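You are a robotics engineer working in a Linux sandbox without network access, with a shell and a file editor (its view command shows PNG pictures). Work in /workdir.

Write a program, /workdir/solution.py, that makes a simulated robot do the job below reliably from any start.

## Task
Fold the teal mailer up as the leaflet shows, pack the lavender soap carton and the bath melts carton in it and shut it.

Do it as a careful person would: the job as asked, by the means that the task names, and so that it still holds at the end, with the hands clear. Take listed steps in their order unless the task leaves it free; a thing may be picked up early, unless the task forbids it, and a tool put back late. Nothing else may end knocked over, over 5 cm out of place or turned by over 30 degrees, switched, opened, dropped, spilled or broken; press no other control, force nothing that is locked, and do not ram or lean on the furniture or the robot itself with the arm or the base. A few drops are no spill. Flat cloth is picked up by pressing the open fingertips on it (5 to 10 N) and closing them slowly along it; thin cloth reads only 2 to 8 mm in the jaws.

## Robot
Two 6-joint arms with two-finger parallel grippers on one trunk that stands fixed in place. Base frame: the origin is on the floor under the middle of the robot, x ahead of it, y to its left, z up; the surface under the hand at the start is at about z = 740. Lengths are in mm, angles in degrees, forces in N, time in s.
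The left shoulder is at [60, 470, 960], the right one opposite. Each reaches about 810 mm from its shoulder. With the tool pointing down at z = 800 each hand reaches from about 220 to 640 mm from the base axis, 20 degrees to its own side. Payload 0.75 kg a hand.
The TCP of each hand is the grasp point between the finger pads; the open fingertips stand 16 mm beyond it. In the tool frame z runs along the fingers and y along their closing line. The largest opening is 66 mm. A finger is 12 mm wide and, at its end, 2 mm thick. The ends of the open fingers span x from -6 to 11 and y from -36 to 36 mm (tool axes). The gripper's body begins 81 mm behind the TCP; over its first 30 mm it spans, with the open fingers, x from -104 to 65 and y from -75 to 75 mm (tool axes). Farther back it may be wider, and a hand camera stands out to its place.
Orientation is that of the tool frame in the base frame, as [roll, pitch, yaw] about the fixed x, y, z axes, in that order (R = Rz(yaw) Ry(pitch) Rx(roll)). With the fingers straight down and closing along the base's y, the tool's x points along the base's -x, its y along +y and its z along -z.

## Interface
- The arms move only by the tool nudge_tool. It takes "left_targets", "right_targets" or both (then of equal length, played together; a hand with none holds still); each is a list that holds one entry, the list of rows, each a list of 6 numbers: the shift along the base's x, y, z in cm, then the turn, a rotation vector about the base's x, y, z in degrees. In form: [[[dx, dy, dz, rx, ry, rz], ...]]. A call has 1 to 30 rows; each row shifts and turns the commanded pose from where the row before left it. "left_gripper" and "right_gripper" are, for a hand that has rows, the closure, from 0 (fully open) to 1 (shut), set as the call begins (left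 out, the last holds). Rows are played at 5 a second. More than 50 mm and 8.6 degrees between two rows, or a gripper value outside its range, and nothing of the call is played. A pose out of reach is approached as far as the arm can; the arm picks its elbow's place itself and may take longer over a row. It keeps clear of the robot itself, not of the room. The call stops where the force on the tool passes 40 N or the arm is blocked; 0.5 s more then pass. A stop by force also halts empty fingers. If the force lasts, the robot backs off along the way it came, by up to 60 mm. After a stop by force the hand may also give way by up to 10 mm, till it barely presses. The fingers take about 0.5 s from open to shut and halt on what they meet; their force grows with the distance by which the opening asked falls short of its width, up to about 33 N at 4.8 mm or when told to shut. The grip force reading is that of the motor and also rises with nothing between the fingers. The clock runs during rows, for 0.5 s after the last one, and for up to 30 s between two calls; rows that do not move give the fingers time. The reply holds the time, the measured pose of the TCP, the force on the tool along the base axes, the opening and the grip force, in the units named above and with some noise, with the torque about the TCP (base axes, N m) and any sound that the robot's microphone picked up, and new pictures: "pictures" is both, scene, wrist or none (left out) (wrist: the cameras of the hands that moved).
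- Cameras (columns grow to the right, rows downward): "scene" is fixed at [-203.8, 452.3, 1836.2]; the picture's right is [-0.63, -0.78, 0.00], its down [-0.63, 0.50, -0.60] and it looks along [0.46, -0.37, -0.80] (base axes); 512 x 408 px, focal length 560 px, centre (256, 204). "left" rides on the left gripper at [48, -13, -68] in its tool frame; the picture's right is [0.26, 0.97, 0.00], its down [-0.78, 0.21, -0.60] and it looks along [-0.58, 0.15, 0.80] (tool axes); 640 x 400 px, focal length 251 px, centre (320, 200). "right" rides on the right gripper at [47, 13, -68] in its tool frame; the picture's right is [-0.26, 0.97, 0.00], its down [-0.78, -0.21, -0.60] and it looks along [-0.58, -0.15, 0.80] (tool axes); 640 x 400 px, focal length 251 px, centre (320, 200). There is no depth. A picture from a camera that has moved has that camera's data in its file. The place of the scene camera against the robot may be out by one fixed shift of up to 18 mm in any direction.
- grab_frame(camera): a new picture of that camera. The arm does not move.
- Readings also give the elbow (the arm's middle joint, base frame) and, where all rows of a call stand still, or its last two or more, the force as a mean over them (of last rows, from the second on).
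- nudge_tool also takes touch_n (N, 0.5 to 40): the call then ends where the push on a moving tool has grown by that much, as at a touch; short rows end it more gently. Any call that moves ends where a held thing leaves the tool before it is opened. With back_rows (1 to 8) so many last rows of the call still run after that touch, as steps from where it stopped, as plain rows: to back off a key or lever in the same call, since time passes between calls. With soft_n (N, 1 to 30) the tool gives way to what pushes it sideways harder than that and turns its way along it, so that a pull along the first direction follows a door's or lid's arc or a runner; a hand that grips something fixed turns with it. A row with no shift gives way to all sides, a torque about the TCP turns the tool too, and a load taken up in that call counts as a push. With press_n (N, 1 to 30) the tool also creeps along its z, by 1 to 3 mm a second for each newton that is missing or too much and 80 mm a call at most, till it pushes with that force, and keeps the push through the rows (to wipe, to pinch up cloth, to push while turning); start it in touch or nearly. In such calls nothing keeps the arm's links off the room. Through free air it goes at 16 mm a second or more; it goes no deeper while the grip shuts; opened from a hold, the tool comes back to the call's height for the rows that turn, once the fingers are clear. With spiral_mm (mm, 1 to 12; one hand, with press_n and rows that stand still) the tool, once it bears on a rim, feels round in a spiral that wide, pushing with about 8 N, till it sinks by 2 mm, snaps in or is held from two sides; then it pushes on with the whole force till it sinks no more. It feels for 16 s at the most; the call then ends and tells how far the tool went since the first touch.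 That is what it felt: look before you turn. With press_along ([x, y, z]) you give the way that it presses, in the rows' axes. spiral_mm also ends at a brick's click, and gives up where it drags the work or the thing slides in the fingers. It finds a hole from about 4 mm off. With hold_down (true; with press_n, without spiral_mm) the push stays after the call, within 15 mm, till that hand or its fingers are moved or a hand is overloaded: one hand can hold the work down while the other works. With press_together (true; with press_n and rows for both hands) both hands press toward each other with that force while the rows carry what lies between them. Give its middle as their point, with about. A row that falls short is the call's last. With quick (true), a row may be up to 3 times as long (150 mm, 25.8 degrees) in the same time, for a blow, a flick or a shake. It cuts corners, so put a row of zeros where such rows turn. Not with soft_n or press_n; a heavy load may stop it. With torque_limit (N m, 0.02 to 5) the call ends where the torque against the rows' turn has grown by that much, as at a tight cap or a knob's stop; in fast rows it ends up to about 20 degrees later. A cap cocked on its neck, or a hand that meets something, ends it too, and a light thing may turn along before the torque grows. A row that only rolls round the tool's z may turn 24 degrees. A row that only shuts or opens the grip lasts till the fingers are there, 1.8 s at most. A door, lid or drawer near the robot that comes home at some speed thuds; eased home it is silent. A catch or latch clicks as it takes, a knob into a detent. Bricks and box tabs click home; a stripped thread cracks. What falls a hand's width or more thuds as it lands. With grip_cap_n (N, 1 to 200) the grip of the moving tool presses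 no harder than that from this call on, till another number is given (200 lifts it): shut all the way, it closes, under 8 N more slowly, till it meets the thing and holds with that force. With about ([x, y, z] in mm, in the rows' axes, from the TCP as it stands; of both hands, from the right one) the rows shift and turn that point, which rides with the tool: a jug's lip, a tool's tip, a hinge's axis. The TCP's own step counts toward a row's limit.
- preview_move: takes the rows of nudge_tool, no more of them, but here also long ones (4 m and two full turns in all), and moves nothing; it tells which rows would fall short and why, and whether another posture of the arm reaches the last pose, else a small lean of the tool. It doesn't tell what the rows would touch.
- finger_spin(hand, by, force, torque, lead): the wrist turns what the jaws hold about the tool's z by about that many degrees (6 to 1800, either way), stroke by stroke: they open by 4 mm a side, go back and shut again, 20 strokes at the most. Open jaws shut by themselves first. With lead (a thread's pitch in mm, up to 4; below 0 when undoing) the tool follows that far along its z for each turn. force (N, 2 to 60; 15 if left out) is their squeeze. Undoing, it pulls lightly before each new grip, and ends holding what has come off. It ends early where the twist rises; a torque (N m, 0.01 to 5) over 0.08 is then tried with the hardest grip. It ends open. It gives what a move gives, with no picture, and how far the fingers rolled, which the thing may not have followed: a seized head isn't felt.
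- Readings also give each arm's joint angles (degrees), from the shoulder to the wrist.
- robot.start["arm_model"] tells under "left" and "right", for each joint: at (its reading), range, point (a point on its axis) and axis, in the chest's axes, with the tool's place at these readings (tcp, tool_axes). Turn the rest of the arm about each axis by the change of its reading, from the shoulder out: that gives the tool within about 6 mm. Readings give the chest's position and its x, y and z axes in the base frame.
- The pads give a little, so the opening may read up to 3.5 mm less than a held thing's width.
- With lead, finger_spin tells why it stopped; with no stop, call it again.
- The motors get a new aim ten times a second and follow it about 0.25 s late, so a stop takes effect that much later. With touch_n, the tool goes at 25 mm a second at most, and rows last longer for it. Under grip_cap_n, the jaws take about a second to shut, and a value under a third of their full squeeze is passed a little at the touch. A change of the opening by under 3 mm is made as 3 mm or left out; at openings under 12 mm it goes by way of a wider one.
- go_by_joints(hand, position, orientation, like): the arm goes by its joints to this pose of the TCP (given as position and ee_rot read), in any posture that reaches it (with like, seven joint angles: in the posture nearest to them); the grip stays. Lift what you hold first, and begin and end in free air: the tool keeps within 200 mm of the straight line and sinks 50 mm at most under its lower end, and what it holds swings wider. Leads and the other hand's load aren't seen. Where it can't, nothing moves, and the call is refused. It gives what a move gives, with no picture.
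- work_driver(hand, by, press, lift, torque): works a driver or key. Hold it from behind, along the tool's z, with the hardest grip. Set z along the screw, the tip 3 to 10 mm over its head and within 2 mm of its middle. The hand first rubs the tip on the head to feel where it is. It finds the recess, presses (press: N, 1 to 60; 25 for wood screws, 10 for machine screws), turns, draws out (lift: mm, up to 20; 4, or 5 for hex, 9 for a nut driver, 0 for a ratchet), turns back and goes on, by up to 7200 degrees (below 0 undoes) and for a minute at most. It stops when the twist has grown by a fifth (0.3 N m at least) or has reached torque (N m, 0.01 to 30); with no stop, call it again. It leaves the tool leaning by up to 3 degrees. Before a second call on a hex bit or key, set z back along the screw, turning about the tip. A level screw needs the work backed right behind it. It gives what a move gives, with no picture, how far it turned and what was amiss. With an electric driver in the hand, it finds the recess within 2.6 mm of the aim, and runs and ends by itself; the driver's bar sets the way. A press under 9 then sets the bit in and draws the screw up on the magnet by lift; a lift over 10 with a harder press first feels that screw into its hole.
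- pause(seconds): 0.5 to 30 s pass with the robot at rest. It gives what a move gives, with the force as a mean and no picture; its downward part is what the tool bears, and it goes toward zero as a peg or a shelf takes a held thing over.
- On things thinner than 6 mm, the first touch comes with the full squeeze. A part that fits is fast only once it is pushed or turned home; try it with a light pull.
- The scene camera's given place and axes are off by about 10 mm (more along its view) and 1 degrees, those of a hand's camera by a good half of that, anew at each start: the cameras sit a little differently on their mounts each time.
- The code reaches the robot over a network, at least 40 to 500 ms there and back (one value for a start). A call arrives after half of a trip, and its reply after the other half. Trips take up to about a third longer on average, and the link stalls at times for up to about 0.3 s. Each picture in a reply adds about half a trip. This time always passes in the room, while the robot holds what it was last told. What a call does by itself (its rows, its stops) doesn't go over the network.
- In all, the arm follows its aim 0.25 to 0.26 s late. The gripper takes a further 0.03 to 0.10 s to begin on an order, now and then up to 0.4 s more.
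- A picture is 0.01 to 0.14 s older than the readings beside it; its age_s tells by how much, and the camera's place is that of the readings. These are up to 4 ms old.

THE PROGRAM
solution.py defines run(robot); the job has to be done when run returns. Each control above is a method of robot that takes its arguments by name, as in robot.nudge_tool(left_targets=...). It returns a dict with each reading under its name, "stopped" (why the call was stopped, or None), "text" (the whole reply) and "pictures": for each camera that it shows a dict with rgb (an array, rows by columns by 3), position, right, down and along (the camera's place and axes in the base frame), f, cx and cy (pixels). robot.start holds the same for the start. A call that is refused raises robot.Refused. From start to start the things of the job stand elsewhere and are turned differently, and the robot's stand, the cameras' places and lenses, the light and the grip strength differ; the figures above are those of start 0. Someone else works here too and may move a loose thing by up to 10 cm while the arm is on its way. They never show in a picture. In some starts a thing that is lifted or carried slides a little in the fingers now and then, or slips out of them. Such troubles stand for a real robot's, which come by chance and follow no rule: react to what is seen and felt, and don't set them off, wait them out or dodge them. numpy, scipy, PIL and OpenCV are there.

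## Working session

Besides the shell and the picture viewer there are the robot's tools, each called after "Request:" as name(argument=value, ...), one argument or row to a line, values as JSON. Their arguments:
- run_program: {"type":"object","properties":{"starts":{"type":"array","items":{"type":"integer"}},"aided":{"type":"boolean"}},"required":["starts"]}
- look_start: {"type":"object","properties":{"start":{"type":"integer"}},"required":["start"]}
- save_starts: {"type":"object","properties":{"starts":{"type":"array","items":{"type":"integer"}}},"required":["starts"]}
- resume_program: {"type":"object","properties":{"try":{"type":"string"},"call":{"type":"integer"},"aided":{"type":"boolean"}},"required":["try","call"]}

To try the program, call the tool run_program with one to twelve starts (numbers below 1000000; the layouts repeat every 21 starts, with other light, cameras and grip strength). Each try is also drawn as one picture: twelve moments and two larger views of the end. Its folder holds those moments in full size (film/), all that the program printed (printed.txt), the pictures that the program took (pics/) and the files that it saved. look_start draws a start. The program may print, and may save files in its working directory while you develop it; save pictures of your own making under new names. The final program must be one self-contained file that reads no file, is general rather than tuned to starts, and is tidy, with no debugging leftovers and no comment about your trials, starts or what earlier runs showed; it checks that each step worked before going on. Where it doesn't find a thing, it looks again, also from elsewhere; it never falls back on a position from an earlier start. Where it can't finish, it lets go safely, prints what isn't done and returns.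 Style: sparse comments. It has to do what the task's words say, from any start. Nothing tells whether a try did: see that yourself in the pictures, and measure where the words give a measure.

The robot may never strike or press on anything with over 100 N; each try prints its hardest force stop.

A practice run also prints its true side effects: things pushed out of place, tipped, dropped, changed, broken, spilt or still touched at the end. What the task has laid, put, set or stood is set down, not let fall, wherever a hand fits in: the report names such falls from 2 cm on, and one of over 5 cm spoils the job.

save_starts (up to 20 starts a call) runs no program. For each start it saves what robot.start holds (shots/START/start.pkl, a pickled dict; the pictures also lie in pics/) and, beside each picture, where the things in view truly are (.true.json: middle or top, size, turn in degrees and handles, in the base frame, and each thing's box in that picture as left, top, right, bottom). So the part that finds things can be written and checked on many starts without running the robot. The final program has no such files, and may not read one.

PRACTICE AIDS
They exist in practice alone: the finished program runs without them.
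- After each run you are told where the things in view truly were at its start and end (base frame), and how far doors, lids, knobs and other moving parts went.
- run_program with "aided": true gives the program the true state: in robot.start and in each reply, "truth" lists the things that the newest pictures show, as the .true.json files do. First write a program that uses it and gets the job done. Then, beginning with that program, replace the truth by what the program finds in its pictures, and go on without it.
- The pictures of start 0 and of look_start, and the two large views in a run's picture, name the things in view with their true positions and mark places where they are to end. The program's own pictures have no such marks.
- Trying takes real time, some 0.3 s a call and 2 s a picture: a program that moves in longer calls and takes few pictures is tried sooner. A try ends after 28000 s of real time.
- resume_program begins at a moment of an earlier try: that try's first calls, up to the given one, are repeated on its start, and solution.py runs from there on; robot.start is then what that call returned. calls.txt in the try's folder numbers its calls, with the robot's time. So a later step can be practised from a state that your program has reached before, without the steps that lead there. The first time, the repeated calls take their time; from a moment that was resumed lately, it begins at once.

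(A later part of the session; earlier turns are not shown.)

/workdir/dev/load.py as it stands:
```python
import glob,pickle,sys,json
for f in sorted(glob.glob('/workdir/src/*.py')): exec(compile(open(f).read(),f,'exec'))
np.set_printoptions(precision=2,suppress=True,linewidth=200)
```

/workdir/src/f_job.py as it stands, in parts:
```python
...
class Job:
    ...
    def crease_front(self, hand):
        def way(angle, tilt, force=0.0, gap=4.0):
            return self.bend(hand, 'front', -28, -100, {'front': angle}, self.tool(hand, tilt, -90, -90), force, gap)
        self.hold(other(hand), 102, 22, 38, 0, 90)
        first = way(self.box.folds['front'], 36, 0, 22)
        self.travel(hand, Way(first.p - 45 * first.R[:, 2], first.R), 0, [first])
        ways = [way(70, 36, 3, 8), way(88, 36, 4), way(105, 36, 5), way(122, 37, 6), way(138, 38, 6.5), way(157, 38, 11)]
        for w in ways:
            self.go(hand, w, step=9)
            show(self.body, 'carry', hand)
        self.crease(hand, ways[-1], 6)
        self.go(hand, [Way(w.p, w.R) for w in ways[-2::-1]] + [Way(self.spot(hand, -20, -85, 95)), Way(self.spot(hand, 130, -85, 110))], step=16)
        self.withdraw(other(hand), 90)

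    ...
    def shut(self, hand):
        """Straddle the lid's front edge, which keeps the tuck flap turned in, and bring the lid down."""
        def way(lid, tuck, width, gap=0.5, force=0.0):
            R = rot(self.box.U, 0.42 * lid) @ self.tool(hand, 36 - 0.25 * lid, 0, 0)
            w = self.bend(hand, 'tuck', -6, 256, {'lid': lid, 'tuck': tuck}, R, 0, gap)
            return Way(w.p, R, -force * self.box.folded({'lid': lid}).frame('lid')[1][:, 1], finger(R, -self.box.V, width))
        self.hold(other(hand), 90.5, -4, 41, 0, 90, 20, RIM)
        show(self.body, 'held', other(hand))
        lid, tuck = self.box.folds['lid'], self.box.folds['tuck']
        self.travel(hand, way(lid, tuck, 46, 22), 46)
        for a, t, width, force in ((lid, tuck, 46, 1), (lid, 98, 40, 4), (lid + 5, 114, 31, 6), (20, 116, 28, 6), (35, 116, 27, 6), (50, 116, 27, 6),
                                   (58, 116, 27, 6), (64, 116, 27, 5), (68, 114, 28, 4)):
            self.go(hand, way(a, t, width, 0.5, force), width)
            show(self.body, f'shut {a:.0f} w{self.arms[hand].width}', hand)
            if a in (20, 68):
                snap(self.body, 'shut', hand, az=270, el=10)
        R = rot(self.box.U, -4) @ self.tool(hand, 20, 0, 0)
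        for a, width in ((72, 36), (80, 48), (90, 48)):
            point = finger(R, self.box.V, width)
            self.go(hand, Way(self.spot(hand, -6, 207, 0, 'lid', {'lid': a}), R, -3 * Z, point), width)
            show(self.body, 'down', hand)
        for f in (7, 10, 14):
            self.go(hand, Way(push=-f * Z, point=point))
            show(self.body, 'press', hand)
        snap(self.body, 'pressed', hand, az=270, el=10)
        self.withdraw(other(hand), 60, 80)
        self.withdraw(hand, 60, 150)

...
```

```bash
cd /workdir && cat src/a_kin.py src/b_arm.py src/c_box.py
```

```text
import re

import cv2
import numpy as np
from scipy.ndimage import map_coordinates
from scipy.optimize import least_squares
from scipy.spatial.transform import Rotation

HANDS = ('left', 'right')
SIDE = {'left': 1.0, 'right': -1.0}
X, Y, Z = np.eye(3)
TABLE = 740.0


class Failed(Exception):
    """A step cannot be done."""


def vec(*a):
    return np.array(a, float)


def unit(v):
    return np.asarray(v, float) / np.linalg.norm(v)


def sin(degrees):
    return np.sin(np.radians(degrees))


def cos(degrees):
    return np.cos(np.radians(degrees))


def exp_rot(w):
    a = np.sqrt(w[0] ** 2 + w[1] ** 2 + w[2] ** 2)
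    if a < 1e-12:
        return np.eye(3)
    k = np.array([[0, -w[2], w[1]], [w[2], 0, -w[0]], [-w[1], w[0], 0]]) / a
    return np.eye(3) + np.sin(a) * k + (1 - np.cos(a)) * k @ k


def log_rot(R):
    w = vec(R[2, 1] - R[1, 2], R[0, 2] - R[2, 0], R[1, 0] - R[0, 1]) / 2
    s, c = np.sqrt(w @ w), (np.trace(R) - 1) / 2
    if c < -0.9:
        return Rotation.from_matrix(R).as_rotvec()
    return w * np.arctan2(s, c) / s if s > 1e-12 else w


def rot(axis, degrees):
    return exp_rot(unit(axis) * np.radians(degrees))


def cross(a, b):
    return a[..., [1, 2, 0]] * b[..., [2, 0, 1]] - a[..., [2, 0, 1]] * b[..., [1, 2, 0]]


def wrap(degrees):
    return (degrees + 180) % 360 - 180


# ---------------------------------------------------------------- arm model

Q_LOW = vec(-175, -104, 2, -175, -105, -175)
Q_HIGH = vec(175, 70, 178, 175, 126, 175)
LINKS = np.array([[0, 0, 48.05], [59.55, 0, 300], [200, 0, 0], [100, 0, 0], [104.74, 0, 0], [95, 0, 0]])
FLANGE = np.array([[0, 0, 1], [0, 1, 0], [-1, 0, 0.0]])
MASSES = ((1, 0.8, (20, 0, 220)), (2, 0.79, (105, 0, 0)), (3, 0.32, (51, 0, 0)),
          (4, 0.41, (47, 0, 10)), (5, 0.75, (15, 0, 10)))
TIP = vec(4, 0, 16)


def chain(hand, q):
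    """TCP, tool axes, and each joint's point, axis and link frame."""
    s = SIDE[hand]
    p, R = vec(60, 470 * s, 911.95), np.eye(3)
    points, axes, frames = [], [], []
    for k, sign, a, link in zip((2, 1, 1, 0, 1, 0), (-s, 1, 1, -s, 1, -s), np.radians(q - vec(0, 0, 90, 0, 0, 0)), LINKS):
        points.append(p)
        axes.append(R[:, k] * sign)
        i, j, M = (k + 1) % 3, (k + 2) % 3, np.eye(3)
        M[i, i] = M[j, j] = np.cos(a)
        M[j, i] = np.sin(sign * a)
        M[i, j] = -M[j, i]
        R = R @ M
        p = p + R @ link
        frames.append(R)
    return p, R @ FLANGE, np.array(points), np.array(axes), frames


def forward(hand, q):
    return chain(hand, q)[:2]


def jacobian(hand, q, point=(0, 0, 0)):
    p, R, points, axes, _ = chain(hand, q)
    return p, R, np.vstack([cross(axes, p + R @ point - points).T, axes.T])


def inverse(hand, p, R, q, margin=0.0, steps=40):
    """Joint angles nearest to q that give the pose, and the error left (mm)."""
    weight = vec(1, 1, 1, 150, 150, 150)
    for _ in range(steps):
        p0, R0, J = jacobian(hand, q)
        e = np.r_[p - p0, log_rot(R @ R0.T)] * weight
        if np.abs(e).max() < 0.02:
            break
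        J = J * weight[:, None]
        d = np.degrees(np.linalg.solve(J.T @ J + 20 * np.eye(6), J.T @ e))
        q = np.clip(q + d * min(1, 20 / np.abs(d).max()), Q_LOW + margin, Q_HIGH - margin)
    return q, np.abs(e).max()


def weight_torque(hand, q):
    _, _, points, axes, frames = chain(hand, q)
    torque = np.zeros(6)
    for j, mass, centre in MASSES:
        lever = points[j] + frames[j] @ centre - points[:j + 1]
        torque[:j + 1] += np.sum(axes[:j + 1] * cross(lever, -9.81e-3 * mass * Z), 1)
    return torque


# ---------------------------------------------------------------- motion

STIFFNESS = vec(1.38, 4.4, 5.1, 0.85, 1.3, 0.4)
SAG = vec(0, 0.11, 0.12, 0, 0.1, 0)
PLAY = vec(0.26, 0.15, 0.36, 0.11, 0.11, 0.28)
PLAY_LOADED = vec(0, 0.05, 0.03, 0, 0, 0)


class Arm:
    """One arm: its calibration, the pose that it is meant to have and the pose that it was told."""

    def __init__(self, hand):
        self.hand, self.side = hand, SIDE[hand]
        self.offset, self.shift, self.mount = np.zeros(6), np.zeros(3), np.zeros(6)
        self.bias, self.slack, self.push = np.zeros(6), np.zeros(6), np.zeros(3)
        self.q = self.aim = self.told = self.camera = None
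        self.point, self.adrift = TIP, True

    def read(self, reply):
        h = self.hand
        q = np.delete(np.array(reply[h + '_joint angles'], float), 2)
        p, R = np.array(reply[h + '_position']), Rotation.from_euler('xyz', reply[h + '_ee_rot'], degrees=True).as_matrix()
        self.q = q + np.clip(inverse(h, p, R, q, steps=2)[0] - q, -0.07, 0.07)
        self.read_pose = p, R
        self.force = np.array(reply.get(h + '_mean force', reply[h + '_force']))
        self.width = reply[h + '_gripper_width']

    def pose(self, q=None, point=TIP):
        """True place of a point of the tool, and the tool's true axes."""
        p, R = forward(self.hand, (self.q if q is None else q) + self.offset)
        return p + self.shift + R @ point, R

    def miss(self):
        return np.linalg.norm(self.pose()[0] - self.pose(self.aim)[0])

    def solve(self, p, R, q, point=TIP, margin=2.0):
        q, error = inverse(self.hand, p - self.shift - R @ point, R, q + self.offset, margin)
        return q - self.offset, error

    def posture(self, way):
        """Joint angles for a waypoint, with the wrist bent down."""
        if way.q is not None:
            return way.q
        for twist, roll in ((0, 0), (0, 110), (0, -110), (100, 60), (100, -60)):
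            q, error = self.solve(way.p, way.R, vec(35, 20, 100, twist, 60, roll), way.point)
            if q[4] < 0:
                q, error = self.solve(way.p, way.R, np.r_[q[:3], wrap(q[3] + 180), -q[4], wrap(q[5] + 180)], way.point)
            if error < 1 and q[4] > 8:
                return q
        raise Failed(f'the {self.hand} arm cannot reach {way.p.round()}')

    def balls(self, q):
        """Centres and radii of balls that cover the hand and the forearm."""
        p, R, joints, _, _ = chain(self.hand, q + self.offset)
        w = self.width / 2
        hand = np.array([(4, s * y, z, r) for s in (-1, 1) for y, z, r in (
            (w, 8, 8), (w + 6, -15, 16), (w + 12, -45, 26), (25, -93, 34), (55, -93, 30))]
            + [(44, -13 * self.side, -93, 28), (-50, 0, -110, 32), (-80, 0, -110, 32), (0, 0, -140, 40)])
        forearm = [joints[5], joints[4], joints[3], (joints[2] + joints[3]) / 2]
        return np.vstack([p + hand[:, :3] @ R.T, forearm]) + self.shift, np.r_[hand[:, 3], [42] * 4]

    def torque(self, q, push):
        return jacobian(self.hand, q, self.point)[2][:3].T @ push / 1000

    def command(self, q, push):
        """The pose to ask for so that the joints come to q, pushing with that force."""
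        load, torque = weight_torque(self.hand, q), self.torque(q, push)
        q = q + self.bias - SAG * load + self.slack * (PLAY + PLAY_LOADED * np.abs(load - torque)) + torque / STIFFNESS
        return forward(self.hand, np.clip(q, Q_LOW + 0.5, Q_HIGH - 0.5))


class Way:
    """A waypoint: where a point of the tool goes, the tool's axes, and the force it pushes with."""

    def __init__(self, p=None, R=None, push=(0, 0, 0), point=TIP, q=None):
        self.p, self.R, self.push, self.point, self.q = p, R, np.array(push, float), np.array(point, float), q


class Body:
    def __init__(self, robot):
        self.robot = robot
        self.arms = {h: Arm(h) for h in HANDS}
        self.clicks = 0
        self.take(robot.start)
        for hand, arm in self.arms.items():
            (p, R), (eye, axes) = arm.read_pose, camera_pose(robot.start['pictures'][hand])
            arm.aim, arm.told, arm.camera = arm.q, arm.read_pose, (R.T @ (eye - p), R.T @ axes)

    def take(self, reply):
        self.reply = reply
        self.clicks += sum(line.count('click') for line in reply['text'].split('\n') if line.startswith('heard'))
        for arm in self.arms.values():
            arm.read(reply)
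        return reply

    def sync(self, hand, q):
        """Go to these joint angles by an absolute order, so that the commanded pose is known."""
        arm = self.arms[hand]
        arm.slack, arm.push = np.sign(q - arm.q), np.zeros(3)
        p, R = arm.command(q, arm.push)
        self.take(self.robot.go_by_joints(hand=hand, position=p.tolist(), like=np.insert(q, 2, 0).tolist(),
                                          orientation=Rotation.from_matrix(R).as_euler('xyz', degrees=True).tolist()))
        arm.aim, arm.told, arm.adrift = q, (p, R), False

    def plan(self, paths, step, turn):
        """Joint angles and pushes, row by row, along each hand's waypoints."""
        rows = {h: [(self.arms[h].aim, self.arms[h].push)] for h in paths}
        for i in range(max(map(len, paths.values()))):
            legs, n = {}, 1
            for h, path in paths.items():
                q0, push0 = rows[h][-1]
                way = path[i] if i < len(path) else Way(push=push0)
                p0, R0 = self.arms[h].pose(q0, way.point)
                p1, R1 = self.arms[h].pose(way.q, way.point) if way.q is not None else (way.p, way.R)
                d = np.zeros(3) if p1 is None else p1 - p0
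                w = np.zeros(3) if R1 is None else log_rot(R1 @ R0.T)
                legs[h] = way, q0, push0, p0, R0, d, w
                n = max(n, np.linalg.norm(d) / step, np.degrees(np.linalg.norm(w)) / turn, np.linalg.norm(way.push - push0) / 3)
                if way.q is not None:
                    n = max(n, np.abs(way.q - q0).max() / turn, np.abs(way.q - q0)[:3].sum() * 9 / step)
            n = int(np.ceil(n - 1e-6))
            for h, (way, q0, push0, p0, R0, d, w) in legs.items():
                for t in np.arange(1, n + 1) / n:
                    last = rows[h][-1][0]
                    if way.q is not None:
                        q = q0 + (way.q - q0) * t
                    else:
                        q, error = self.arms[h].solve(p0 + d * t, exp_rot(w * t) @ R0, last, way.point)
                        if error > 3 or q[4] < 6 or np.abs(q - last).max() > 25:
                            raise Failed(f'the {h} arm cannot reach {np.round(p0 + d * t)} ({error:.0f}, {q.round()})')
                    rows[h].append((q, push0 + (way.push - push0) * t))
        return rows

    def move(self, step=12, turn=5, grip=None, squeeze=200, **paths):
        """Play the waypoints of one hand or both together."""
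        paths = {h: p if isinstance(p, list) else [p] for h, p in paths.items()}
        plan, poses = self.plan(paths, step, turn), []
        for rows in zip(*(zip(plan[h], plan[h][1:]) for h in paths)):
            poses.append({h: arm.told for h, arm in self.arms.items()})
            for h, ((q0, push0), (q, push)) in zip(paths, rows):
                arm = self.arms[h]
                arm.point = paths[h][-1].point
                arm.slack = np.clip(arm.slack + (q - q0 + 0.3 * arm.torque(q, push - push0) / STIFFNESS) / 0.12, -1, 1)
                poses[-1][h] = arm.command(q, push)
        self.play(poses, list(paths), {'grip_cap_n': squeeze, **{h + '_gripper': 1 - w / 66 for h, w in grip.items()}} if grip else {})
        for h in paths:
            self.arms[h].aim, self.arms[h].push = plan[h][-1]

    def play(self, poses, hands, order):
        """Send the poses as rows. Any stop sets both hands' commands back to where the hands are."""
        while poses:
            rows, done, told = [], [], {h: self.arms[h].told for h in hands}
            for k, pose in enumerate(poses):
                legs = np.array([np.r_[(pose[h][0] - told[h][0]) / 10, np.degrees(log_rot(pose[h][1] @ told[h][1].T))] for h in hands])
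                n = int(max(np.linalg.norm(legs[:, :3], axis=1).max() / 4.8, np.linalg.norm(legs[:, 3:], axis=1).max() / 8.4)) + 1
                if len(rows) + n > 30:
                    break
                rows, done, told = rows + [legs / n] * n, done + [k] * n, pose
            targets = {h + '_targets': [np.array(rows)[:, i].tolist()] for i, h in enumerate(hands)}
            stopped = self.take(self.robot.nudge_tool(**targets, **order))['stopped']
            for h, arm in self.arms.items():
                arm.told = told.get(h, arm.told)
                arm.adrift |= bool(stopped) or f'{h} hand out of reach' in self.reply['text']
                if stopped:
                    arm.slack = np.zeros(6)
                    arm.told = arm.command(arm.q, np.zeros(3))
            if not stopped:
                poses = poses[done[-1] + 1:]
            elif 'left the tool' in stopped:
                poses, hands = poses[done[int(re.search(r'row (\d+)', stopped)[1]) - 1]:], HANDS
            else:
                for arm in self.arms.values():
                    arm.aim, arm.push = arm.q, np.zeros(3)
                raise Failed(stopped)

    def settle(self, *hands, within=1.0, tries=3):
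        """In free air: take out what the soft joints leave between aim and place."""
        for _ in range(tries):
            off = [h for h in hands if self.arms[h].miss() > within]
            if not off:
                return
            for h in off:
                arm = self.arms[h]
                error = arm.aim - arm.q
                turned = (error * arm.slack < 0) & (np.abs(error) > 0.08)
                arm.slack = np.where(turned, np.sign(error), arm.slack)
                arm.bias = np.clip(arm.bias + 0.8 * error, -2, 2)
            self.move(**{h: Way() for h in off})


# ---------------------------------------------------------------- the mailer
# Box frame: u to the right, v toward the lid, w up from the table. Outlines are those of the flat blank.

CARD = 2.8


def both(half):
    return half + [(-u, v) for u, v in half[::-1] if u]


def blank():
    """Each panel's parent, a point and the axis of its crease, and its outline."""
    panels = {
        'base': (None, (0, 0), X, both([(93.2, -56.3), (93.2, 56.3)])),
        'front': ('base', (0, -56.3), -X, both([(0, -109), (7.5, -112), (11, -119), (91, -119), (91, -56.3)])),
        'back': ('base', (0, 56.3), X, both([(91, 56.3), (91, 119.5)])),
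        'lid': ('back', (0, 119.5), X, both([(82.2, 119.5), (82.2, 229.3)])),
        'tuck': ('lid', (0, 229.3), X, both([(77, 229.3), (76.5, 265), (75, 273), (71, 279), (65, 283.3), (57, 285)]))}
    ear = [(90, 59.5), (139, 59.5), (142, 62.5), (142, 101.8), (118, 115.2), (90, 117.5)]
    wing = [(82.2, 122.5), (91, 124.2), (100, 128), (108, 133.5), (116, 141), (128, 156), (136, 170), (136, 203), (82.2, 223)]
    for hand in HANDS:
        s = -SIDE[hand]
        for name, parent, crease, outline in (
                ('outer', 'base', 93.2, [(93.2, -57.3), (156.3, -57.3), (156.3, 57.3), (93.2, 57.3)]),
                ('top', hand + ' outer', 156.3, [(156.3, -53.2), (163.2, -53.2), (163.2, 53.2), (156.3, 53.2)]),
                ('inner', hand + ' top', 163.2, [(163.2, -53), (225, -50), (225, 50), (163.2, 53)]),
                ('front ear', 'front', 90, [(u, -v) for u, v in ear[::-1]]),
                ('back ear', 'back', 90, ear),
                ('wing', 'lid', 82.2, wing)):
            panels[f'{hand} {name}'] = parent, (s * crease, 0), -s * Y, [(s * u, v) for u, v in outline[::int(s)]]
    return {n: (parent, vec(*at, CARD / 2), axis, np.array(outline, float)) for n, (parent, at, axis, outline) in panels.items()}


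PANELS = blank()
NAMES = list(PANELS)
CREASES = NAMES[1:]
CORNERS = np.vstack([outline for *_, outline in PANELS.values()])
CORNER_PANEL = np.repeat(np.arange(len(NAMES)), [len(outline) for *_, outline in PANELS.values()])


class Mailer:
    """Where the mailer lies and how far each crease is folded."""

    def __init__(self, x, y, yaw, folds=()):
        self.x, self.y, self.yaw = x, y, yaw
        self.folds = {**dict.fromkeys(CREASES, 0.0), **dict(folds)}
        self.R = rot(Z, yaw)
        self.U, self.V = self.R[:, 0], self.R[:, 1]
        self.frames = {'base': (vec(x, y, TABLE), self.R)}

    def folded(self, folds):
        return Mailer(self.x, self.y, self.yaw, {**self.folds, **folds})

    def state(self):
        return vec(self.x, self.y, self.yaw, *(self.folds[n] for n in CREASES))

    @staticmethod
    def of(state):
        return Mailer(*state[:3], zip(CREASES, state[3:]))

    def frame(self, panel):
        if panel not in self.frames:
            parent, at, axis, _ = PANELS[panel]
            p, R = self.frame(parent)
            turned = R @ exp_rot(axis * np.radians(self.folds[panel]))
            self.frames[panel] = p + (R - turned) @ at, turned
        return self.frames[panel]

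    def all_frames(self):
        return map(np.array, zip(*map(self.frame, NAMES)))

    def corners(self):
        p, R = (a[CORNER_PANEL] for a in self.all_frames())
        return p + np.einsum('nij,nj->ni', R[:, :, :2], CORNERS) + R[:, :, 2] * CARD / 2

    def at(self, u, v, w=0.0, panel='base'):
        p, R = self.frame(panel)
        return p + R @ vec(u, v, w)

    def distance(self, points):
        """How far each point is from the nearest panel."""
        nearest = np.full(len(points), np.inf)
        for name, (_, _, _, outline) in PANELS.items():
            p, R = self.frame(name)
            local = (points - p) @ R
            beside = np.maximum(np.maximum(outline.min(0) - local[:, :2], local[:, :2] - outline.max(0)), 0)
            nearest = np.minimum(nearest, np.sqrt((beside ** 2).sum(1) + local[:, 2] ** 2))
        return nearest


def aim_tool(along, camera):
    """Tool axes with the fingers along that way and the camera's side as near as can be to the other."""
    z = unit(along)
    x = unit(camera - z * (z @ camera))
    return np.column_stack([x, cross(z, x), z])


def finger(R, toward, width):
    """Tip of the finger that stands on that side of the tool."""
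    return TIP + Y * np.sign(R[:, 1] @ toward) * width / 2
```

```bash
cd /workdir && cat src/d_see.py; cat dev/plan.py; ls dev; cat dev/sum.sh
```

```text
# ---------------------------------------------------------------- seeing

def outline_samples(step=5.0):
    """Points along every panel's outline: panel number, place and outward normal."""
    rows = []
    for k, (_, _, _, outline) in enumerate(PANELS.values()):
        sense = np.sign(cv2.contourArea(outline.astype('f4'), True))
        for a, b in zip(outline, np.roll(outline, -1, 0)):
            n = int(np.linalg.norm(b - a) / step)
            rows += [(k, *(a + (b - a) * (i + 0.5) / n), *(sense * unit(b - a)[::-1] * (1, -1))) for i in range(n)]
    rows = np.array(rows)
    return rows[:, 0].astype(int), rows[:, 1:3], rows[:, 3:]


def panel_chart():
    """Picture of the flat blank, four pixels to the mm, that holds each panel's number."""
    chart = np.full((2401, 2401), -1, np.int32)
    for k, (_, _, _, outline) in enumerate(PANELS.values()):
        cv2.fillPoly(chart, [np.round(outline * 4 + 1200).astype(np.int32)], k)
    return chart.astype(np.int8)


def carried(crease, panel):
    return panel is not None and (panel == crease or carried(crease, PANELS[panel][0]))


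EDGE_PANEL, EDGE_POINT, EDGE_NORMAL = outline_samples()
CHART = panel_chart()
CARRIED = np.array([[carried(c, n) for c in CREASES] for n in NAMES])
ARM_DOUBT = np.r_[[2.0] * 6, [3.0] * 3, [5.0] * 3, [0.6] * 3]
SCENE_DOUBT = vec(12, 12, 12, 1, 1, 1)


def camera_pose(picture):
    axes = np.column_stack([picture[k] for k in ('right', 'down', 'along')])
    return np.array(picture['position'], float), Rotation.from_matrix(axes).as_matrix()


class View:
    """One picture, sorted into teal, plainly not teal, and too dark to tell."""

    def __init__(self, picture, arm, scene):
        self.arm, self.scene, self.given = arm, scene, camera_pose(picture)
        self.f, self.centre = picture['f'], vec(picture['cx'] - 0.5, picture['cy'] - 0.5)
        self.rgb = cv2.GaussianBlur(picture['rgb'].astype('f4'), (0, 0), 0.7)
        r, g, b = np.moveaxis(self.rgb, 2, 0)
        self.chroma = (g + b) / 2 - r
        ratio = (np.minimum(g, b + 8) - r) / (g + 12)
        light, warmth = r / np.percentile(r, 97), (r + g - 2 * b) / (r + g + 10)
        table = (light > 0.38) & (warmth > np.percentile(warmth[light > 0.6], 70) - 0.1)
        self.kind = (ratio > 0.3).astype('f4') - ((ratio < 0.12) & (table | (light > 0.75)))
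        self.coarse = self.kind[::2, ::2].copy()
        self.pressed, self.doubt = False, vec(0.1, 0.1, 0.1, 0.01, 0.01, 0.01)
        if arm:
            self.q, self.pressed = arm.q, arm.push.any()
            self.doubt = vec(0.5, 0.5, 0.5, 0.12, 0.12, 0.12) * (1 + np.linalg.norm(arm.push) / 5)
        self.steady()

    def steady(self):
        self.wobble = np.zeros(6)
        self.place()

    def place(self):
        """Work out the camera's true pose, and how it moves with each figure of the calibration."""
        if self.arm:
            arm = self.arm
            p, R, points, axes, _ = chain(arm.hand, self.q + arm.offset)
            eye = p + R @ (arm.camera[0] + arm.mount[:3])
            self.rates = np.zeros((6, 15))
            self.rates[:, :6] = np.vstack([np.radians(cross(axes, eye - points).T), axes.T])
            self.rates[:3, 6:9], self.rates[:3, 9:12], self.rates[3:, 12:] = np.eye(3), R, R
            eye, axes = eye + arm.shift, R @ exp_rot(np.radians(arm.mount[3:])) @ arm.camera[1]
        else:
            eye, axes = self.given[0] + self.scene[:3], exp_rot(np.radians(self.scene[3:])) @ self.given[1]
            self.rates = np.eye(6)
        self.eye, self.axes = eye + self.wobble[:3], exp_rot(np.radians(self.wobble[3:])) @ axes

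    def project(self, points):
        d = (points - self.eye) @ self.axes
        return d[..., :2] / np.maximum(d[..., 2:], 1) * self.f + self.centre, d[..., 2]

    def rays(self, pixels):
        return np.c_[(pixels - self.centre) / self.f, np.ones(len(pixels))] @ self.axes.T

    def sample(self, image, pixels):
        return map_coordinates(image, [pixels[..., 1], pixels[..., 0]], order=1)

    def faces(self, box):
        """Origin and axes of each panel's face toward the camera."""
        p, R = box.all_frames()
        return p + R[:, :, 2] * CARD * (np.sum((self.eye - p) * R[:, :, 2], 1, keepdims=True) > CARD / 2), R

    def covered(self, box, rays):
        """Which rays meet which panel."""
        p, R = self.faces(box)
        eye, d = np.einsum('kji,kj->ki', R, self.eye - p)[:, :, None], R.transpose(0, 2, 1) @ rays.T
        depth = -eye[:, 2] / (d[:, 2] + 1e-12)
        u, v = (np.clip((eye[:, i] + depth * d[:, i]) * 4 + 1200.5, 0, 2400).astype(int) for i in (0, 1))
        return (CHART[v, u] == np.arange(len(p))[:, None]) & (depth > 0)

    def overlap(self, corners):
        """Pixels of teal within the mailer's picture, less those that are plainly not teal."""
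        mask = np.zeros(self.coarse.shape, 'u1')
        pixels = np.clip(self.project(corners)[0] * 4, -3e4, 3e4).astype('i4')
        for outline in np.split(pixels, np.flatnonzero(np.diff(CORNER_PANEL)) + 1):
            cv2.fillPoly(mask, [outline], 1, shift=3)
        return 4 * self.coarse[mask > 0].sum()

    def misfit(self, box, cartons=()):
        """The share of the mailer's picture, less these cartons, that is plainly not teal."""
        kind = self.kind.copy()
        for carton in cartons:
            outline = carton.outline(self, (carton.x, carton.y, box.yaw), 1.5)
            cv2.fillConvexPoly(kind, cv2.convexHull(np.clip(outline, -3e4, 3e4).astype('i4')), 0)
        kind = kind[4::8, 4::8]
        v, u = np.nonzero(kind)
        kind = kind[v, u][self.covered(box, self.rays(np.c_[u, v] * 8 + 4)).any(0)]
        return np.sum(kind < 0) / (len(kind) + 20)

    def edges(self, box, reach):
        """Match the mailer's silhouette with steps from teal to table, at most reach mm away.

        Gives each matched point's panel, place, gap in pixels, search range, and pixels per mm of its shift."""
        p, R = (a[EDGE_PANEL] for a in self.faces(box))
        P, N = p + np.einsum('nij,nj->ni', R[:, :, :2], EDGE_POINT), np.einsum('nij,nj->ni', R[:, :, :2], EDGE_NORMAL)
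        x, depth = self.project(P)
        n = (self.project(P + cross(R[:, :, 2], N))[0] - x)[:, ::-1] * (1, -1)
        n *= (np.sign(np.sum(n * (self.project(P + N)[0] - x), 1)) / (np.linalg.norm(n, axis=1) + 1e-9))[:, None]
        i = np.flatnonzero((depth > 25) & np.all((x > 2) & (x < np.array(self.kind.shape[::-1]) - 3), 1))
        i = i[~np.any([self.covered(box, self.rays(x[i] + d * n[i])).any(0) for d in (0.7, 2, 4)], 0)]
        limit = np.clip(reach * self.f / depth[i], 1.5, 50)
        s = np.arange(-np.ceil(limit.max(initial=2)) - 4, np.ceil(limit.max(initial=2)) + 4.1, 0.5)
        line = x[i, None] + n[i, None] * s[:, None]
        chroma, kind, k = self.sample(self.chroma, line), self.sample(self.kind, line), np.arange(8, len(s) - 8)
        fall = chroma[:, k - 1] - chroma[:, k + 1]
        outside = np.minimum(kind[:, k + 5], kind[:, k + 8])
        peak = (fall >= chroma[:, k - 2] - chroma[:, k]) & (fall >= chroma[:, k] - chroma[:, k + 2])
        fit = peak * (kind[:, k - 5] > 0.5) * (outside < -0.5) * (np.abs(s[k]) <= limit[:, None]) * fall / (1 + 4 * (s[k] / limit[:, None]) ** 2)
        found = np.flatnonzero(fit.max(1, initial=0) > 1)
        i, j = i[found], k[fit[found].argmax(1)]
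        a, b, c = (chroma[found, j + d - 1] - chroma[found, j + d + 1] for d in (-1, 0, 1))
        gap = s[j] + 0.25 * (c - a) / (2 * b - a - c + 1e-6)
        rate = np.c_[n[i] * self.f, -np.sum(n[i] * (x[i] - self.centre), 1)] @ self.axes.T / depth[i, None]
        return EDGE_PANEL[i], P[i], gap, limit[found], rate


def box_rates(box, panels, points, rate):
    """How these points' pictures move with the mailer's place and each of its creases."""
    columns = [rate[:, 0], rate[:, 1], np.radians(cross(points - box.at(0, 0), rate)[:, 2])]
    for k, crease in enumerate(CREASES):
        (p, R), (_, at, axis, _) = box.frame(crease), PANELS[crease]
        columns.append(np.radians(cross(points - p - R @ at, rate) @ (R @ axis)) * CARRIED[panels, k])
    return np.column_stack(columns)


class Sight:
    """Fits the mailer, and while it lies flat also the arms' and cameras' errors, to pictures."""

    def __init__(self, arms):
        self.errors = np.zeros(36)
        self.forget()
        self.slots = {'left': np.arange(15), 'right': np.arange(15, 30), None: np.arange(30, 36)}
        for hand, start in zip(HANDS, (0, 15)):
            arms[hand].offset, arms[hand].shift, arms[hand].mount = np.split(self.errors[start:start + 15], (6, 9))

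    def forget(self, views=()):
        self.errors[:] = 0
        for view in views:
            view.steady()
        self.certainty = np.diag(np.r_[ARM_DOUBT, ARM_DOUBT, SCENE_DOUBT] ** -2)

    def view(self, picture, arm=None):
        return View(picture, arm, self.errors[30:])

    def fit(self, expected, doubt, views, reaches, learn=False):
        """The mailer whose edges fit the pictures best."""
        box, known, size = expected, self.errors.copy(), 55 + 6 * len(views)
        prior = np.diag(np.concatenate([doubt, np.ones(36)] + [view.doubt for view in views]) ** -2)
        prior[19:55, 19:55] = self.certainty
        for reach in reaches:
            H = prior.copy()
            g = prior @ np.concatenate([expected.state() - box.state(), known - self.errors] + [-view.wobble for view in views])
            for k, view in enumerate(views):
                panels, points, gap, limit, rate = view.edges(box, reach)
                J = np.zeros((len(gap), size))
                J[:, :19] = box_rates(box, panels, points, rate)
                J[:, 55 + 6 * k:61 + 6 * k] = moved = -np.c_[rate, np.radians(cross(points - view.eye, rate))]
                J[:, 19 + self.slots[view.arm and view.arm.hand]] = moved @ view.rates
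                scale = np.maximum(limit / 3, 0.8)
                weight = 0.3 / (scale ** 2 + gap ** 2)
                H += J.T @ (J * weight[:, None])
                g += J.T @ (weight * gap)
                view.gap = gap
            spread = np.linalg.inv(H)
            step = spread @ g
            box = Mailer.of(box.state() + step[:19])
            self.errors += step[19:55]
            for view, change in zip(views, step[55:].reshape(-1, 6)):
                view.wobble += change
                view.place()
        if learn:
            self.certainty = np.linalg.inv(spread[19:55, 19:55])
        else:
            self.errors[:] = known
        return box

    def guesses(self, start, moved, views):
        """Fits that begin at this mailer and at the best place around it, each with its score and its surprise."""
        free, around = [view for view in views if not view.pressed], np.arange(-120, 121, 10)

        def doubt(box):
            return np.r_[15, 15, 5, [0.3 if 'top' in n or (n.endswith(('outer', 'inner')) and not box.folds[n]) else
                                     10 if n in moved or n == 'back' else 2.5 for n in CREASES]]
        jumped = search(free, start, start.x + around, start.y + around, start.yaw + around[::2] / 3)[0]
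        for box in (start, jumped)[:1 + (np.abs(jumped.state() - start.state()).max() > 10)]:
            for view in views:
                view.steady()
            placed = self.fit(box, doubt(box), free, reaches=(20, 12, 8, 5))
            meant, surprise = scan(free, Mailer(placed.x, placed.y, placed.yaw, start.folds), moved)
            fitted = self.fit(meant, doubt(meant), views, reaches=(8, 5, 3, 2, 2))
            yield overlap(free, fitted) - surprise - 300 * (box is jumped), surprise, fitted

    def track(self, last, folds, views):
        """The mailer after a step that should have given these folds; it may have failed, or moved the mailer."""
        hoped = last.folded(folds)
        found = list(self.guesses(hoped, folds, views))
        if folds:
            found += [(score - 150, surprise, box) for score, surprise, box in self.guesses(last, folds, views)]
        _, surprise, box = max(found, key=lambda f: f[0])
        if surprise > 400:
            for back in (box.folds['back'], box.folds['back'] - 8):
                found += self.guesses(Mailer(box.x, box.y, box.yaw, {**hoped.folds, 'back': back}), folds, views)
        return max(found, key=lambda f: f[0])[2]


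def overlap(views, box):
    corners = box.corners()
    return sum(view.overlap(corners) for view in views) - 200 * max(TABLE - 2 - corners[:, 2].min(), 0)


def scan(views, box, moved):
    """Try each crease through its range, and keep another angle where the pictures clearly ask for it."""
    surprise = 0
    for crease in [n for n in CREASES if n in moved] + CREASES:
        angles = box.folds[crease] + np.arange(-140, 141, 5)
        angles = angles[(angles > (-50 if 'ear' in crease or 'wing' in crease else -8)) & (angles < 140) | (angles == box.folds[crease])]
        off = np.abs(angles - box.folds[crease])
        costs = np.minimum(10 * off, 100 if crease in moved else 250) + off * (1 + 9 * ('top' in crease))
        best = np.argmax([overlap(views, box.folded({crease: a})) for a in angles] - costs)
        box, surprise = box.folded({crease: angles[best]}), surprise + costs[best]
    return box, surprise


def search(views, box, xs, ys, yaws):
    """The places, of all those given, where the most of a mailer folded like this one falls on teal; the best first."""
    p, R = (a[EDGE_PANEL[::5]] for a in Mailer(0, 0, 0, box.folds).all_frames())
    points = p + np.einsum('nij,nj->ni', R[:, :, :2], (EDGE_POINT - 12 * EDGE_NORMAL)[::5])
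    places, scores = np.array([(x, y, 0) for x in xs for y in ys]), []
    kinds = [np.pad(view.kind, 1) for view in views]
    for yaw in yaws:
        votes = []
        for view, kind in zip(views, kinds):
            x = view.project(places[:, None] + points @ rot(Z, yaw).T)[0] + 1.5
            x = np.clip(x, 0, np.array(kind.shape[::-1]) - 1).astype(int)
            votes.append(kind[x[..., 1], x[..., 0]])
        scores.append(np.mean(np.sum(votes, 0) / (np.abs(votes).sum(0) + 0.1), 1))
    best = np.max(scores, 1)
    peaks = np.flatnonzero((best >= np.roll(best, 1)) & (best >= np.roll(best, -1)))
    return [Mailer(*places[scores[k].argmax(), :2], yaws[k], box.folds) for k in peaks[np.argsort(-best[peaks])]]


class Carton:
    """A carton, told by its colour: size across, along and up, and its place once it has been seen."""

    def __init__(self, name, size, tint):
        self.name, self.size, self.tint = name, vec(*size), tint
        self.x = self.y = self.yaw = None
        self.inside = False

    def outline(self, view, pose, scale=1.0):
        corners = np.array([(x, y, z) for x in (-0.5, 0.5) for y in (-0.5, 0.5) for z in (0, 1)]) * self.size * scale
        return view.project(corners @ rot(Z, pose[2]).T + (pose[0], pose[1], TABLE))[0]

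    def blobs(self, view):
        """Pixels of each patch of this colour, the largest first."""
        tint = self.tint(*np.moveaxis(view.rgb, 2, 0))
        sure = cv2.morphologyEx((tint > 0.65).astype('u1'), cv2.MORPH_OPEN, np.ones((3, 3)))
        labels = cv2.connectedComponents(cv2.dilate(sure, np.ones((5, 5))) | (tint > 0.38))[1]
        patches = [np.argwhere((labels == k) & (tint > 0.38))[:, ::-1] for k in np.unique(labels[sure > 0])]
        return sorted((p for p in patches if len(p) > 60), key=len, reverse=True)

    def sightings(self, view):
        """Poses on the table whose outline fits a patch, each with its misfit in mm."""
        ways = np.array([(cos(a), sin(a)) for a in range(0, 360, 10)])
        for pixels in self.blobs(view)[:3]:
            ray = view.rays(pixels.mean(0, keepdims=True))[0]
            depth = (TABLE + self.size[2] - view.eye[2]) / ray[2]
            x, y, _ = view.eye + depth * ray
            if depth < 0 or not (150 < x < 700 and abs(y) < 600):
                continue
            seen = (pixels @ ways.T).max(0) + 0.5

            def gaps(pose):
                return ((self.outline(view, pose) @ ways.T).max(0) - seen) * depth / view.f
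            best = min((least_squares(gaps, (x, y, yaw), loss='soft_l1') for yaw in (0, 45, 90, 135)), key=lambda f: f.cost)
            yield np.abs(best.fun).mean(), best.x

    def find(self, views, within):
        found = sorted((s for view in views for s in self.sightings(view) if s[0] < within), key=lambda s: s[0])
        if found:
            self.x, self.y, self.yaw = found[0][1]
        return bool(found)

    def lies_in(self, box, views):
        """Is its colour seen low inside the box? If so, that is its place."""
        points = []
        for view in views:
            for rays in map(view.rays, self.blobs(view)):
                points += list(view.eye + rays * (TABLE + CARD + self.size[2] - view.eye[2]) / rays[:, 2:])
        points = np.array([p for p in points if np.all(np.abs((p - box.at(0, 0)) @ box.R) < (88, 60, 99))])
        if len(points) > 250:
            self.x, self.y, _ = points.mean(0)
        return len(points) > 250


def lavender(r, g, b):
    return (np.minimum(r + b, 2 * r + 0.3 * g) / 2 - g) / (g + 12) * (b > 0.9 * g) * 2.9 + 0.1


def yellow(r, g, b):
    return ((g - b) / (g + 6) - 0.14) * (g > 0.66 * r) * (r > g) * 2.4
# plan.py [last=TEXT] TRY:CALL[:FIRST[:CK[:FOLDS]]] ...   builds solution.py for fresh starts and for these resumes
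import sys,glob,pickle,base64,ast
src=''.join(open(f).read() for f in sorted(glob.glob('/workdir/src/*.py'))+['/workdir/dev/dbg.py']); plans={}; last=''
for a in sys.argv[1:]:
    if a.startswith('last='): last=a[5:]; continue
    if a.startswith('extra='): src+=open(a[6:]).read(); continue
    t,call,first,ck,folds=(a.split(':',4)+['']*3)[:5]
    time=[float(l.split()[1]) for l in open(f'/workdir/runs/{t}/calls.txt') if l.split()[0]==call][0]
    d=open(f'/workdir/runs/{ck or t+"/"+call}.ck','rb').read()
    plans[time]=dict(STATE=base64.b64encode(d),FIRST=first or '>'+pickle.loads(d)['v']['task'],AT=int(call) if ck else None,FOLDS=eval(folds or '{}'))
    print(t,call,time,plans[time]['FIRST'])
src+=f'\nLAST={last!r}\nPLANS={plans!r}\n'; ast.parse(src); open('/workdir/solution.py','w').write(src)
b.sh
dbg.py
dry.py
e10.py
e11.py
e12.py
e13.py
e14.py
e15.py
e16.py
e17.py
e18.py
e19.py
e2.py
e20.py
e21.py
e22.py
e23.py
e24.py
e25.py
e26.py
e27.py
e28.py
e29.py
e3.py
e30.py
e31.py
e32.py
e33.py
e34.py
e35.py
e36.py
e37.py
e38.py
e39.py
e4.py
e40.py
e41.py
e42.py
e5.py
e6.py
e7.py
e8.py
e9.py
flatfit.py
kin.py
last.sh
lib0.py
load.py
mk.sh
mk2.sh
mock.py
mont.py
mv.py
mv2.py
plan.py
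shots.py
sum.sh
t_cal.py
t_cm.py
t_find.py
t_ik.py
t_kind.py
t_loc.py
t_look.py
t_sel.py
t_tip.py
t_track.py
v_shot.py
x_stick.py
cd /workdir; n=$1; shift; for d in runs/${n}_*; do echo "--- $d"; grep -E "${1:-==|TROUBLE|EXC|tight|ALL DONE|   !}" $d/log.txt | cut -c1-${2:-200} | tail -${3:-100}; done
```

```bash
cd /workdir && sed -i 's/self.hold(other(hand), 102, 22, 38, 0, 90)/self.hold(other(hand), 102, 22, 41, 0, 96)/; s/self.hold(other(hand), 90.5, -4, 41, 0, 90, 20, RIM)/self.hold(other(hand), 90.5, -4, 41, 0, 96, 20, RIM)/' src/f_job.py && cat dev/dbg.py && time python3 dev/dry.py 16 2>&1 | tail -30
```

```text
import pickle, traceback
np.set_printoptions(precision=1,suppress=True,linewidth=200)
LOG=[]
def log(*a):
    open('log.txt','a').write(' '.join(str(x) for x in a)+'\n')
_take=Body.take
KNOWN=('time','stops so far','left_','right_','chest','left joints','right joints')
def take(self,reply):
    _take(self,reply)
    self.n=getattr(self,'n',-1)+1
    self.T={x['name'].replace('teal mailer ',''):x for x in reply.get('truth',[])}
    extra=[l for l in reply['text'].split('\n') if not l.startswith(KNOWN)]
    if extra and "grown" not in reply["text"]: log('   !',self.n,' / '.join(extra)[:260])
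    return reply
Body.take=take
_move=Body.move
def move(self,*a,**k):
    _move(self,*a,**k)
    LOG.append({h:dict(q=r.q,aim=r.aim,told=r.told,push=r.push,slack=r.slack,bias=r.bias,F=r.force,T=self.reply[h+'_torque'],moved=h in k) for h,r in self.arms.items()})
Body.move=move
def short(n): return ''.join(w[0] for w in n.split()).upper()
def show(b,tag,*hands):
    ALL=not hands
    m=b.T.get('teal mailer',{})
    s=' '.join(f"{h[0]}:e{ints(b.arms[h].pose()[0]-b.arms[h].pose(b.arms[h].aim)[0])} F{ints(b.arms[h].force)}" for h in hands)
    log(f"#{b.n} {b.reply['time']:.0f}s {tag} {s} |",ints(m.get('centre',[])[:2]),m.get('yaw'),m.get('tilt') or '',' '.join(f"{short(n)}={x["now"]:.0f}" for n,x in sorted(b.T.items()) if 'now' in x and abs(x['now'])>1.5 and (ALL or abs(x['now']-b.__dict__.setdefault('shown',{}).get(n,0))>1.5)),b.robot.contacts() if type(b.robot).__name__=='Mock' else '')
    b.__dict__.setdefault('shown',{}).update({n:x['now'] for n,x in b.T.items() if 'now' in x and abs(x['now']-b.__dict__.get('shown',{}).get(n,0))>1.5})
def tool(hand,tilt,az,roll):
    """fingers lean by tilt toward the azimuth az (deg, mirrored for left); roll 0: camera side faces back to the shoulder"""
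    s=SIDE[hand]
    return rot(Z,-s*az)@rot(Y,-tilt)@rot(Z,s*roll)@np.diag([-1.,1,-1])
def run(robot):
    try: main(robot)
    except SystemExit: pass
    except Exception as e:
        log('EXC',repr(e),*[f'{f.name}:{f.lineno}' for f in traceback.extract_tb(e.__traceback__)][1:])
        if type(robot).__name__=='Mock': robot.draw('fail',az=270); robot.draw('fail',az=180)
    pickle.dump(LOG,open('moves.pkl','wb'))
CAL15={'left':([-0.3,-0.1,0.1,1.4,-1.2,-0.2],[-2.8,1.5,-0.7]),'right':([0.9,-0.1,0,-2.9,-0.7,2.1],[-2.9,2.7,-0.3])}
def peek(b,*cams):
    for c in cams: r=b.robot.grab_frame(camera=c); b.n+=1; b.T.update({x['name'].replace('teal mailer ',''):x for x in r.get('truth',[])})
def truth_frame(b):
    m=b.T['teal mailer']; c=vec(m['centre'][0],m['centre'][1],TABLE); R=rot(Z,m['yaw'])
    return (lambda u,v,w=0:c+R@vec(u,v,w)),R
import base64
def checkpoint(b,name,**v):
    x=b.job.box; v['box']=x.x,x.y,x.yaw,x.folds
    pickle.dump(dict(t=b.reply['time'],n=b.n,arms={h:a.__dict__ for h,a in b.arms.items()},v=v),open(name+'.ck','wb')); log('CHECKPOINT',name,b.n,b.reply['time'])
def restore(robot):
    d=pickle.loads(base64.b64decode(STATE)); b=Body(robot); b.n=d['n']
    for h in HANDS: b.arms[h].__dict__.update(d['arms'][h])
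    return b,d['v']
def touch(b,h,p,point=TIP,f=4):
    a=b.arms[h]
    b.move(**{h:Way(p+12*Z,point=point)},step=8); b.settle(h,within=1)
    b.move(**{h:Way(p+5*Z,point=point)},step=3)
    f0=a.force[2]; z=a.pose(point=point)[0][2]; out=[]
    for k in np.arange(3.5,-12,-1.5):
        b.move(**{h:Way(p+k*Z,point=point)})
        z1=a.pose(point=point)[0][2]; out.append(f'{k:.0f}:{z1-p[2]:.1f}/{a.force[2]-f0:.0f}')
        if a.force[2]-f0>f and z-z1<.75: break
        z=z1
    log('touch',h,*out,a.pose(point=point)[0]-p)
    return a.pose(point=point)[0]
NAMES_={'front':'front wall','back':'back wall','lid':'lid','tuck':'tuck flap'}
for h in HANDS: NAMES_.update({f'{h} outer':f'{h} outer wall',f'{h} top':f'{h} wall top',f'{h} inner':f'{h} inner wall',f'{h} front ear':f'{h} front ear',f'{h} back ear':f'{h} back ear',f'{h} wing':f'{h} lid wing'})
def truth_box(b):
    m=b.T['teal mailer']
    return Mailer(m['centre'][0],m['centre'][1],m['yaw'],{k:b.T[n]['now'] for k,n in NAMES_.items() if n in b.T})

def ints(v): return ','.join(str(int(round(x))) for x in v)
def snap(b,tag='',*cams,**k):
    if type(b.robot).__name__=='Mock': b.robot.draw(tag,**k)
    else: peek(b,*cams)
def begin(robot):
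    b=Body(robot)
    for h in HANDS:
        a=b.arms[h]; a.offset,a.shift=map(np.array,CAL15[h])
        b.sync(h,a.solve(vec(340,250*SIDE[h],900),tool(h,10,60,0),vec(40,10,100,0,60,0))[0])
    peek(b,'scene'); return b
def wait(b,t): b.take(b.robot.pause(seconds=t))
SHOTS=[]; COUNT={'left':0,'right':0,'scene':0}
def view(self,camera):
    r=self.robot.grab_frame(camera=camera); b=self.body; b.n+=1; COUNT[camera]+=1
    b.T.update({x['name'].replace('teal mailer ',''):x for x in r.get('truth',[])})
    v=self.sight.view(r['pictures'][camera],self.arms.get(camera))
    v.rec=dict(cam=camera,k=COUNT[camera],pic={k:x for k,x in r['pictures'][camera].items() if k!='rgb'},sum=int(r['pictures'][camera]['rgb'].sum()),q=v.arm and v.arm.q,push=v.arm and v.arm.push)
    return v
Job.view=view
def peek(b,*cams):
    for c in cams: b.job.view(c)
def snap(*a,**k): pass
def job(robot):
    for t,g in globals().get('PLANS',{}).items():
        if abs(robot.start['time']-t)<0.2: globals().update(g)
    if 'STATE' in globals():
        for h in HANDS: robot.start.setdefault('pictures',{}).setdefault(h,dict(position=[0,0,0],right=X,down=Y,along=Z))
    j=Job(robot); b=j.body; b.job=j
    if 'STATE' in globals():
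        d=pickle.loads(base64.b64decode(STATE)); b.n=d['n']
        for h in HANDS: b.arms[h].__dict__.update({k:x for k,x in d['arms'][h].items() if k not in('offset','shift','mount')})
        j.sight.errors[:]=d['v']['errors']; j.sight.certainty=d['v']['certainty']; j.box=Mailer(*d['v']['box']); j.gauge=d['v']['gauge']; j.folds=dict(d['v'].get('folds') or j.box.folds)
        j.cartons={h:Carton(n,sz,lavender if 'lav' in n else yellow) for h,(n,sz,*_) in d['v']['cartons'].items()}
        for h,c in j.cartons.items(): c.x,c.y,c.yaw,c.inside=d['v']['cartons'][h][2:]
        j.goods=tuple(j.cartons.values())
        b.ckn=b.n
        if globals().get('AT'):
            b.n=AT; b.take(robot.start); b.n=AT; j.folds.update(FOLDS); j.box=j.box.folded(FOLDS)
            for a in b.arms.values(): a.adrift,a.aim,a.push=True,a.q,np.zeros(3)
            j.let_go(); j.locate()
    return j,b
def checkpoint(b,name):
    if b.n==getattr(b,'ckn',None) or (name in globals().get('SKIP',())): return
    b.ckn=b.n; task=name; name=str(b.n)
    j=b.job; x=j.box; v=dict(task=task,folds=j.folds,box=(x.x,x.y,x.yaw,x.folds),errors=j.sight.errors,certainty=j.sight.certainty,gauge=getattr(j,'gauge',None),cartons={h:(c.name,c.size,c.x,c.y,c.yaw,c.inside) for h,c in j.cartons.items()})
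    pickle.dump(dict(t=b.reply['time'],n=b.n,arms={h:a.__dict__ for h,a in b.arms.items()},v=v),open(name+'.ck','wb')); log('CK',name)
    if globals().get('LAST') and LAST in task: raise SystemExit
def set_gauge(j):
    t=truth_box(j.body); j.gauge=(t.at(0,0),j.box.at(0,0),wrap(j.box.yaw-t.yaw)); log('gauge',j.box.state()[:3]-t.state()[:3],j.sight.errors)
def gauged(j):
    t=truth_box(j.body); a,b,d=j.gauge; p=b+rot(Z,d)@(t.at(0,0)-a)
    return Mailer(p[0],p[1],t.yaw+d,{**j.box.folds,**{k:t.folds[k] for k,n in NAMES_.items() if n in j.body.T}})
def record(self,box,folds,views):
    aided='teal mailer' in self.body.T
    if aided and getattr(self,'gauge',None) is None: set_gauge(self)
    t=gauged(self) if aided else box
    seen=[k for k,n in NAMES_.items() if n in self.body.T]
    SHOTS.append(dict(views=[v.rec for v in views],truth=t.state(),seen=seen,errors=self.sight.errors.copy(),certainty=self.sight.certainty,camera={h:a.camera for h,a in self.arms.items()},last=self.box.folded(self.folds).state(),fit=box.state(),tag=self.task,n=self.body.n,folds=folds))
    pickle.dump(SHOTS,open('shots.pkl','wb'))
    d=box.state()-t.state()
    log('   loc',len(SHOTS)-1,d[:3] if aided else ints(box.state()[:3]),round(overlap([v for v in views if not v.pressed],box)/1000),'mis',ints(100*v.misfit(box,[c for c in self.goods if c.inside]) for v in views if not v.pressed),' '.join(f'{short(n)}={box.folds[n]:.0f}'+(f'({t.folds[n]:.0f})' if n in seen else '') for n in CREASES if n in folds or abs(box.folds[n]-self.folds.get(n,0))>5 or (n in seen and abs(box.folds[n]-t.folds[n])>9)))

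def cheat(j,floor,folds):
    if type(j.robot).__name__=='Mock': j.robot.set_folds(folds)
    return floor

CARTONS={'left':'lavender soap carton','right':'bath melts carton'}
def truth_carton(b,h):
    c=b.T[CARTONS[h]]; return c['centre'][0],c['centre'][1],c['yaw'],(52,76,19) if h=='left' else (46,70,18)

_achieve=Job.achieve
def achieve(self,task,*a,**k):
    if globals().get('FIRST') and not getattr(self,'begun',False):
        if FIRST.startswith('>'):
            self.begun=FIRST[1:] in task; return
        if FIRST not in task: return
        self.begun=True
    _achieve(self,task,*a,**k)
Job.achieve=achieve
def main(robot):
    j,b=job(robot); j.do(); log('ALL DONE')
0 raise_back right j6 165 j5 36 j2 51
1 start_front right j6 171 j5 14 j2 59
2 crease_back right j6 164 j5 32 j2 66
3 shift  j6 88 j5 18 j2 45
4 raise_front right j6 140 j5 25 j2 53
5 crease_front right j6 170 j5 20 j2 53
6 shift  j6 88 j5 28 j2 42
7 fold_ears left j6 164 j5 17 j2 58
8 fold_ears right j6 162 j5 19 j2 57
9 fold_side right j6 170 j5 12 j2 55
10 fold_side left j6 165 j5 14 j2 47
11 fold_side right j6 164 j5 21 j2 57
12 fold_side left j6 167 j5 19 j2 45
13 shift  j6 82 j5 22 j2 38
14 shift  j6 64 j5 39 j2 41
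15 shift  j6 63 j5 38 j2 42
16 shift  j6 89 j5 18 j2 49
17 pack left j6 134 j5 16 j2 54
18 pack right j6 137 j5 19 j2 53
19 fold_flaps right j6 111 j5 27 j2 63
20 fold_flaps left j6 106 j5 28 j2 57
21 shut left j6 172 j5 21 j2 47
real	0m54.414s
user	0m54.240s
sys	0m0.175s
```

```bash
cd /workdir && python3 dev/plan.py && ls runs | tail -3 && nproc
```

```text
082_start3
083_start3
084_start1
2
```

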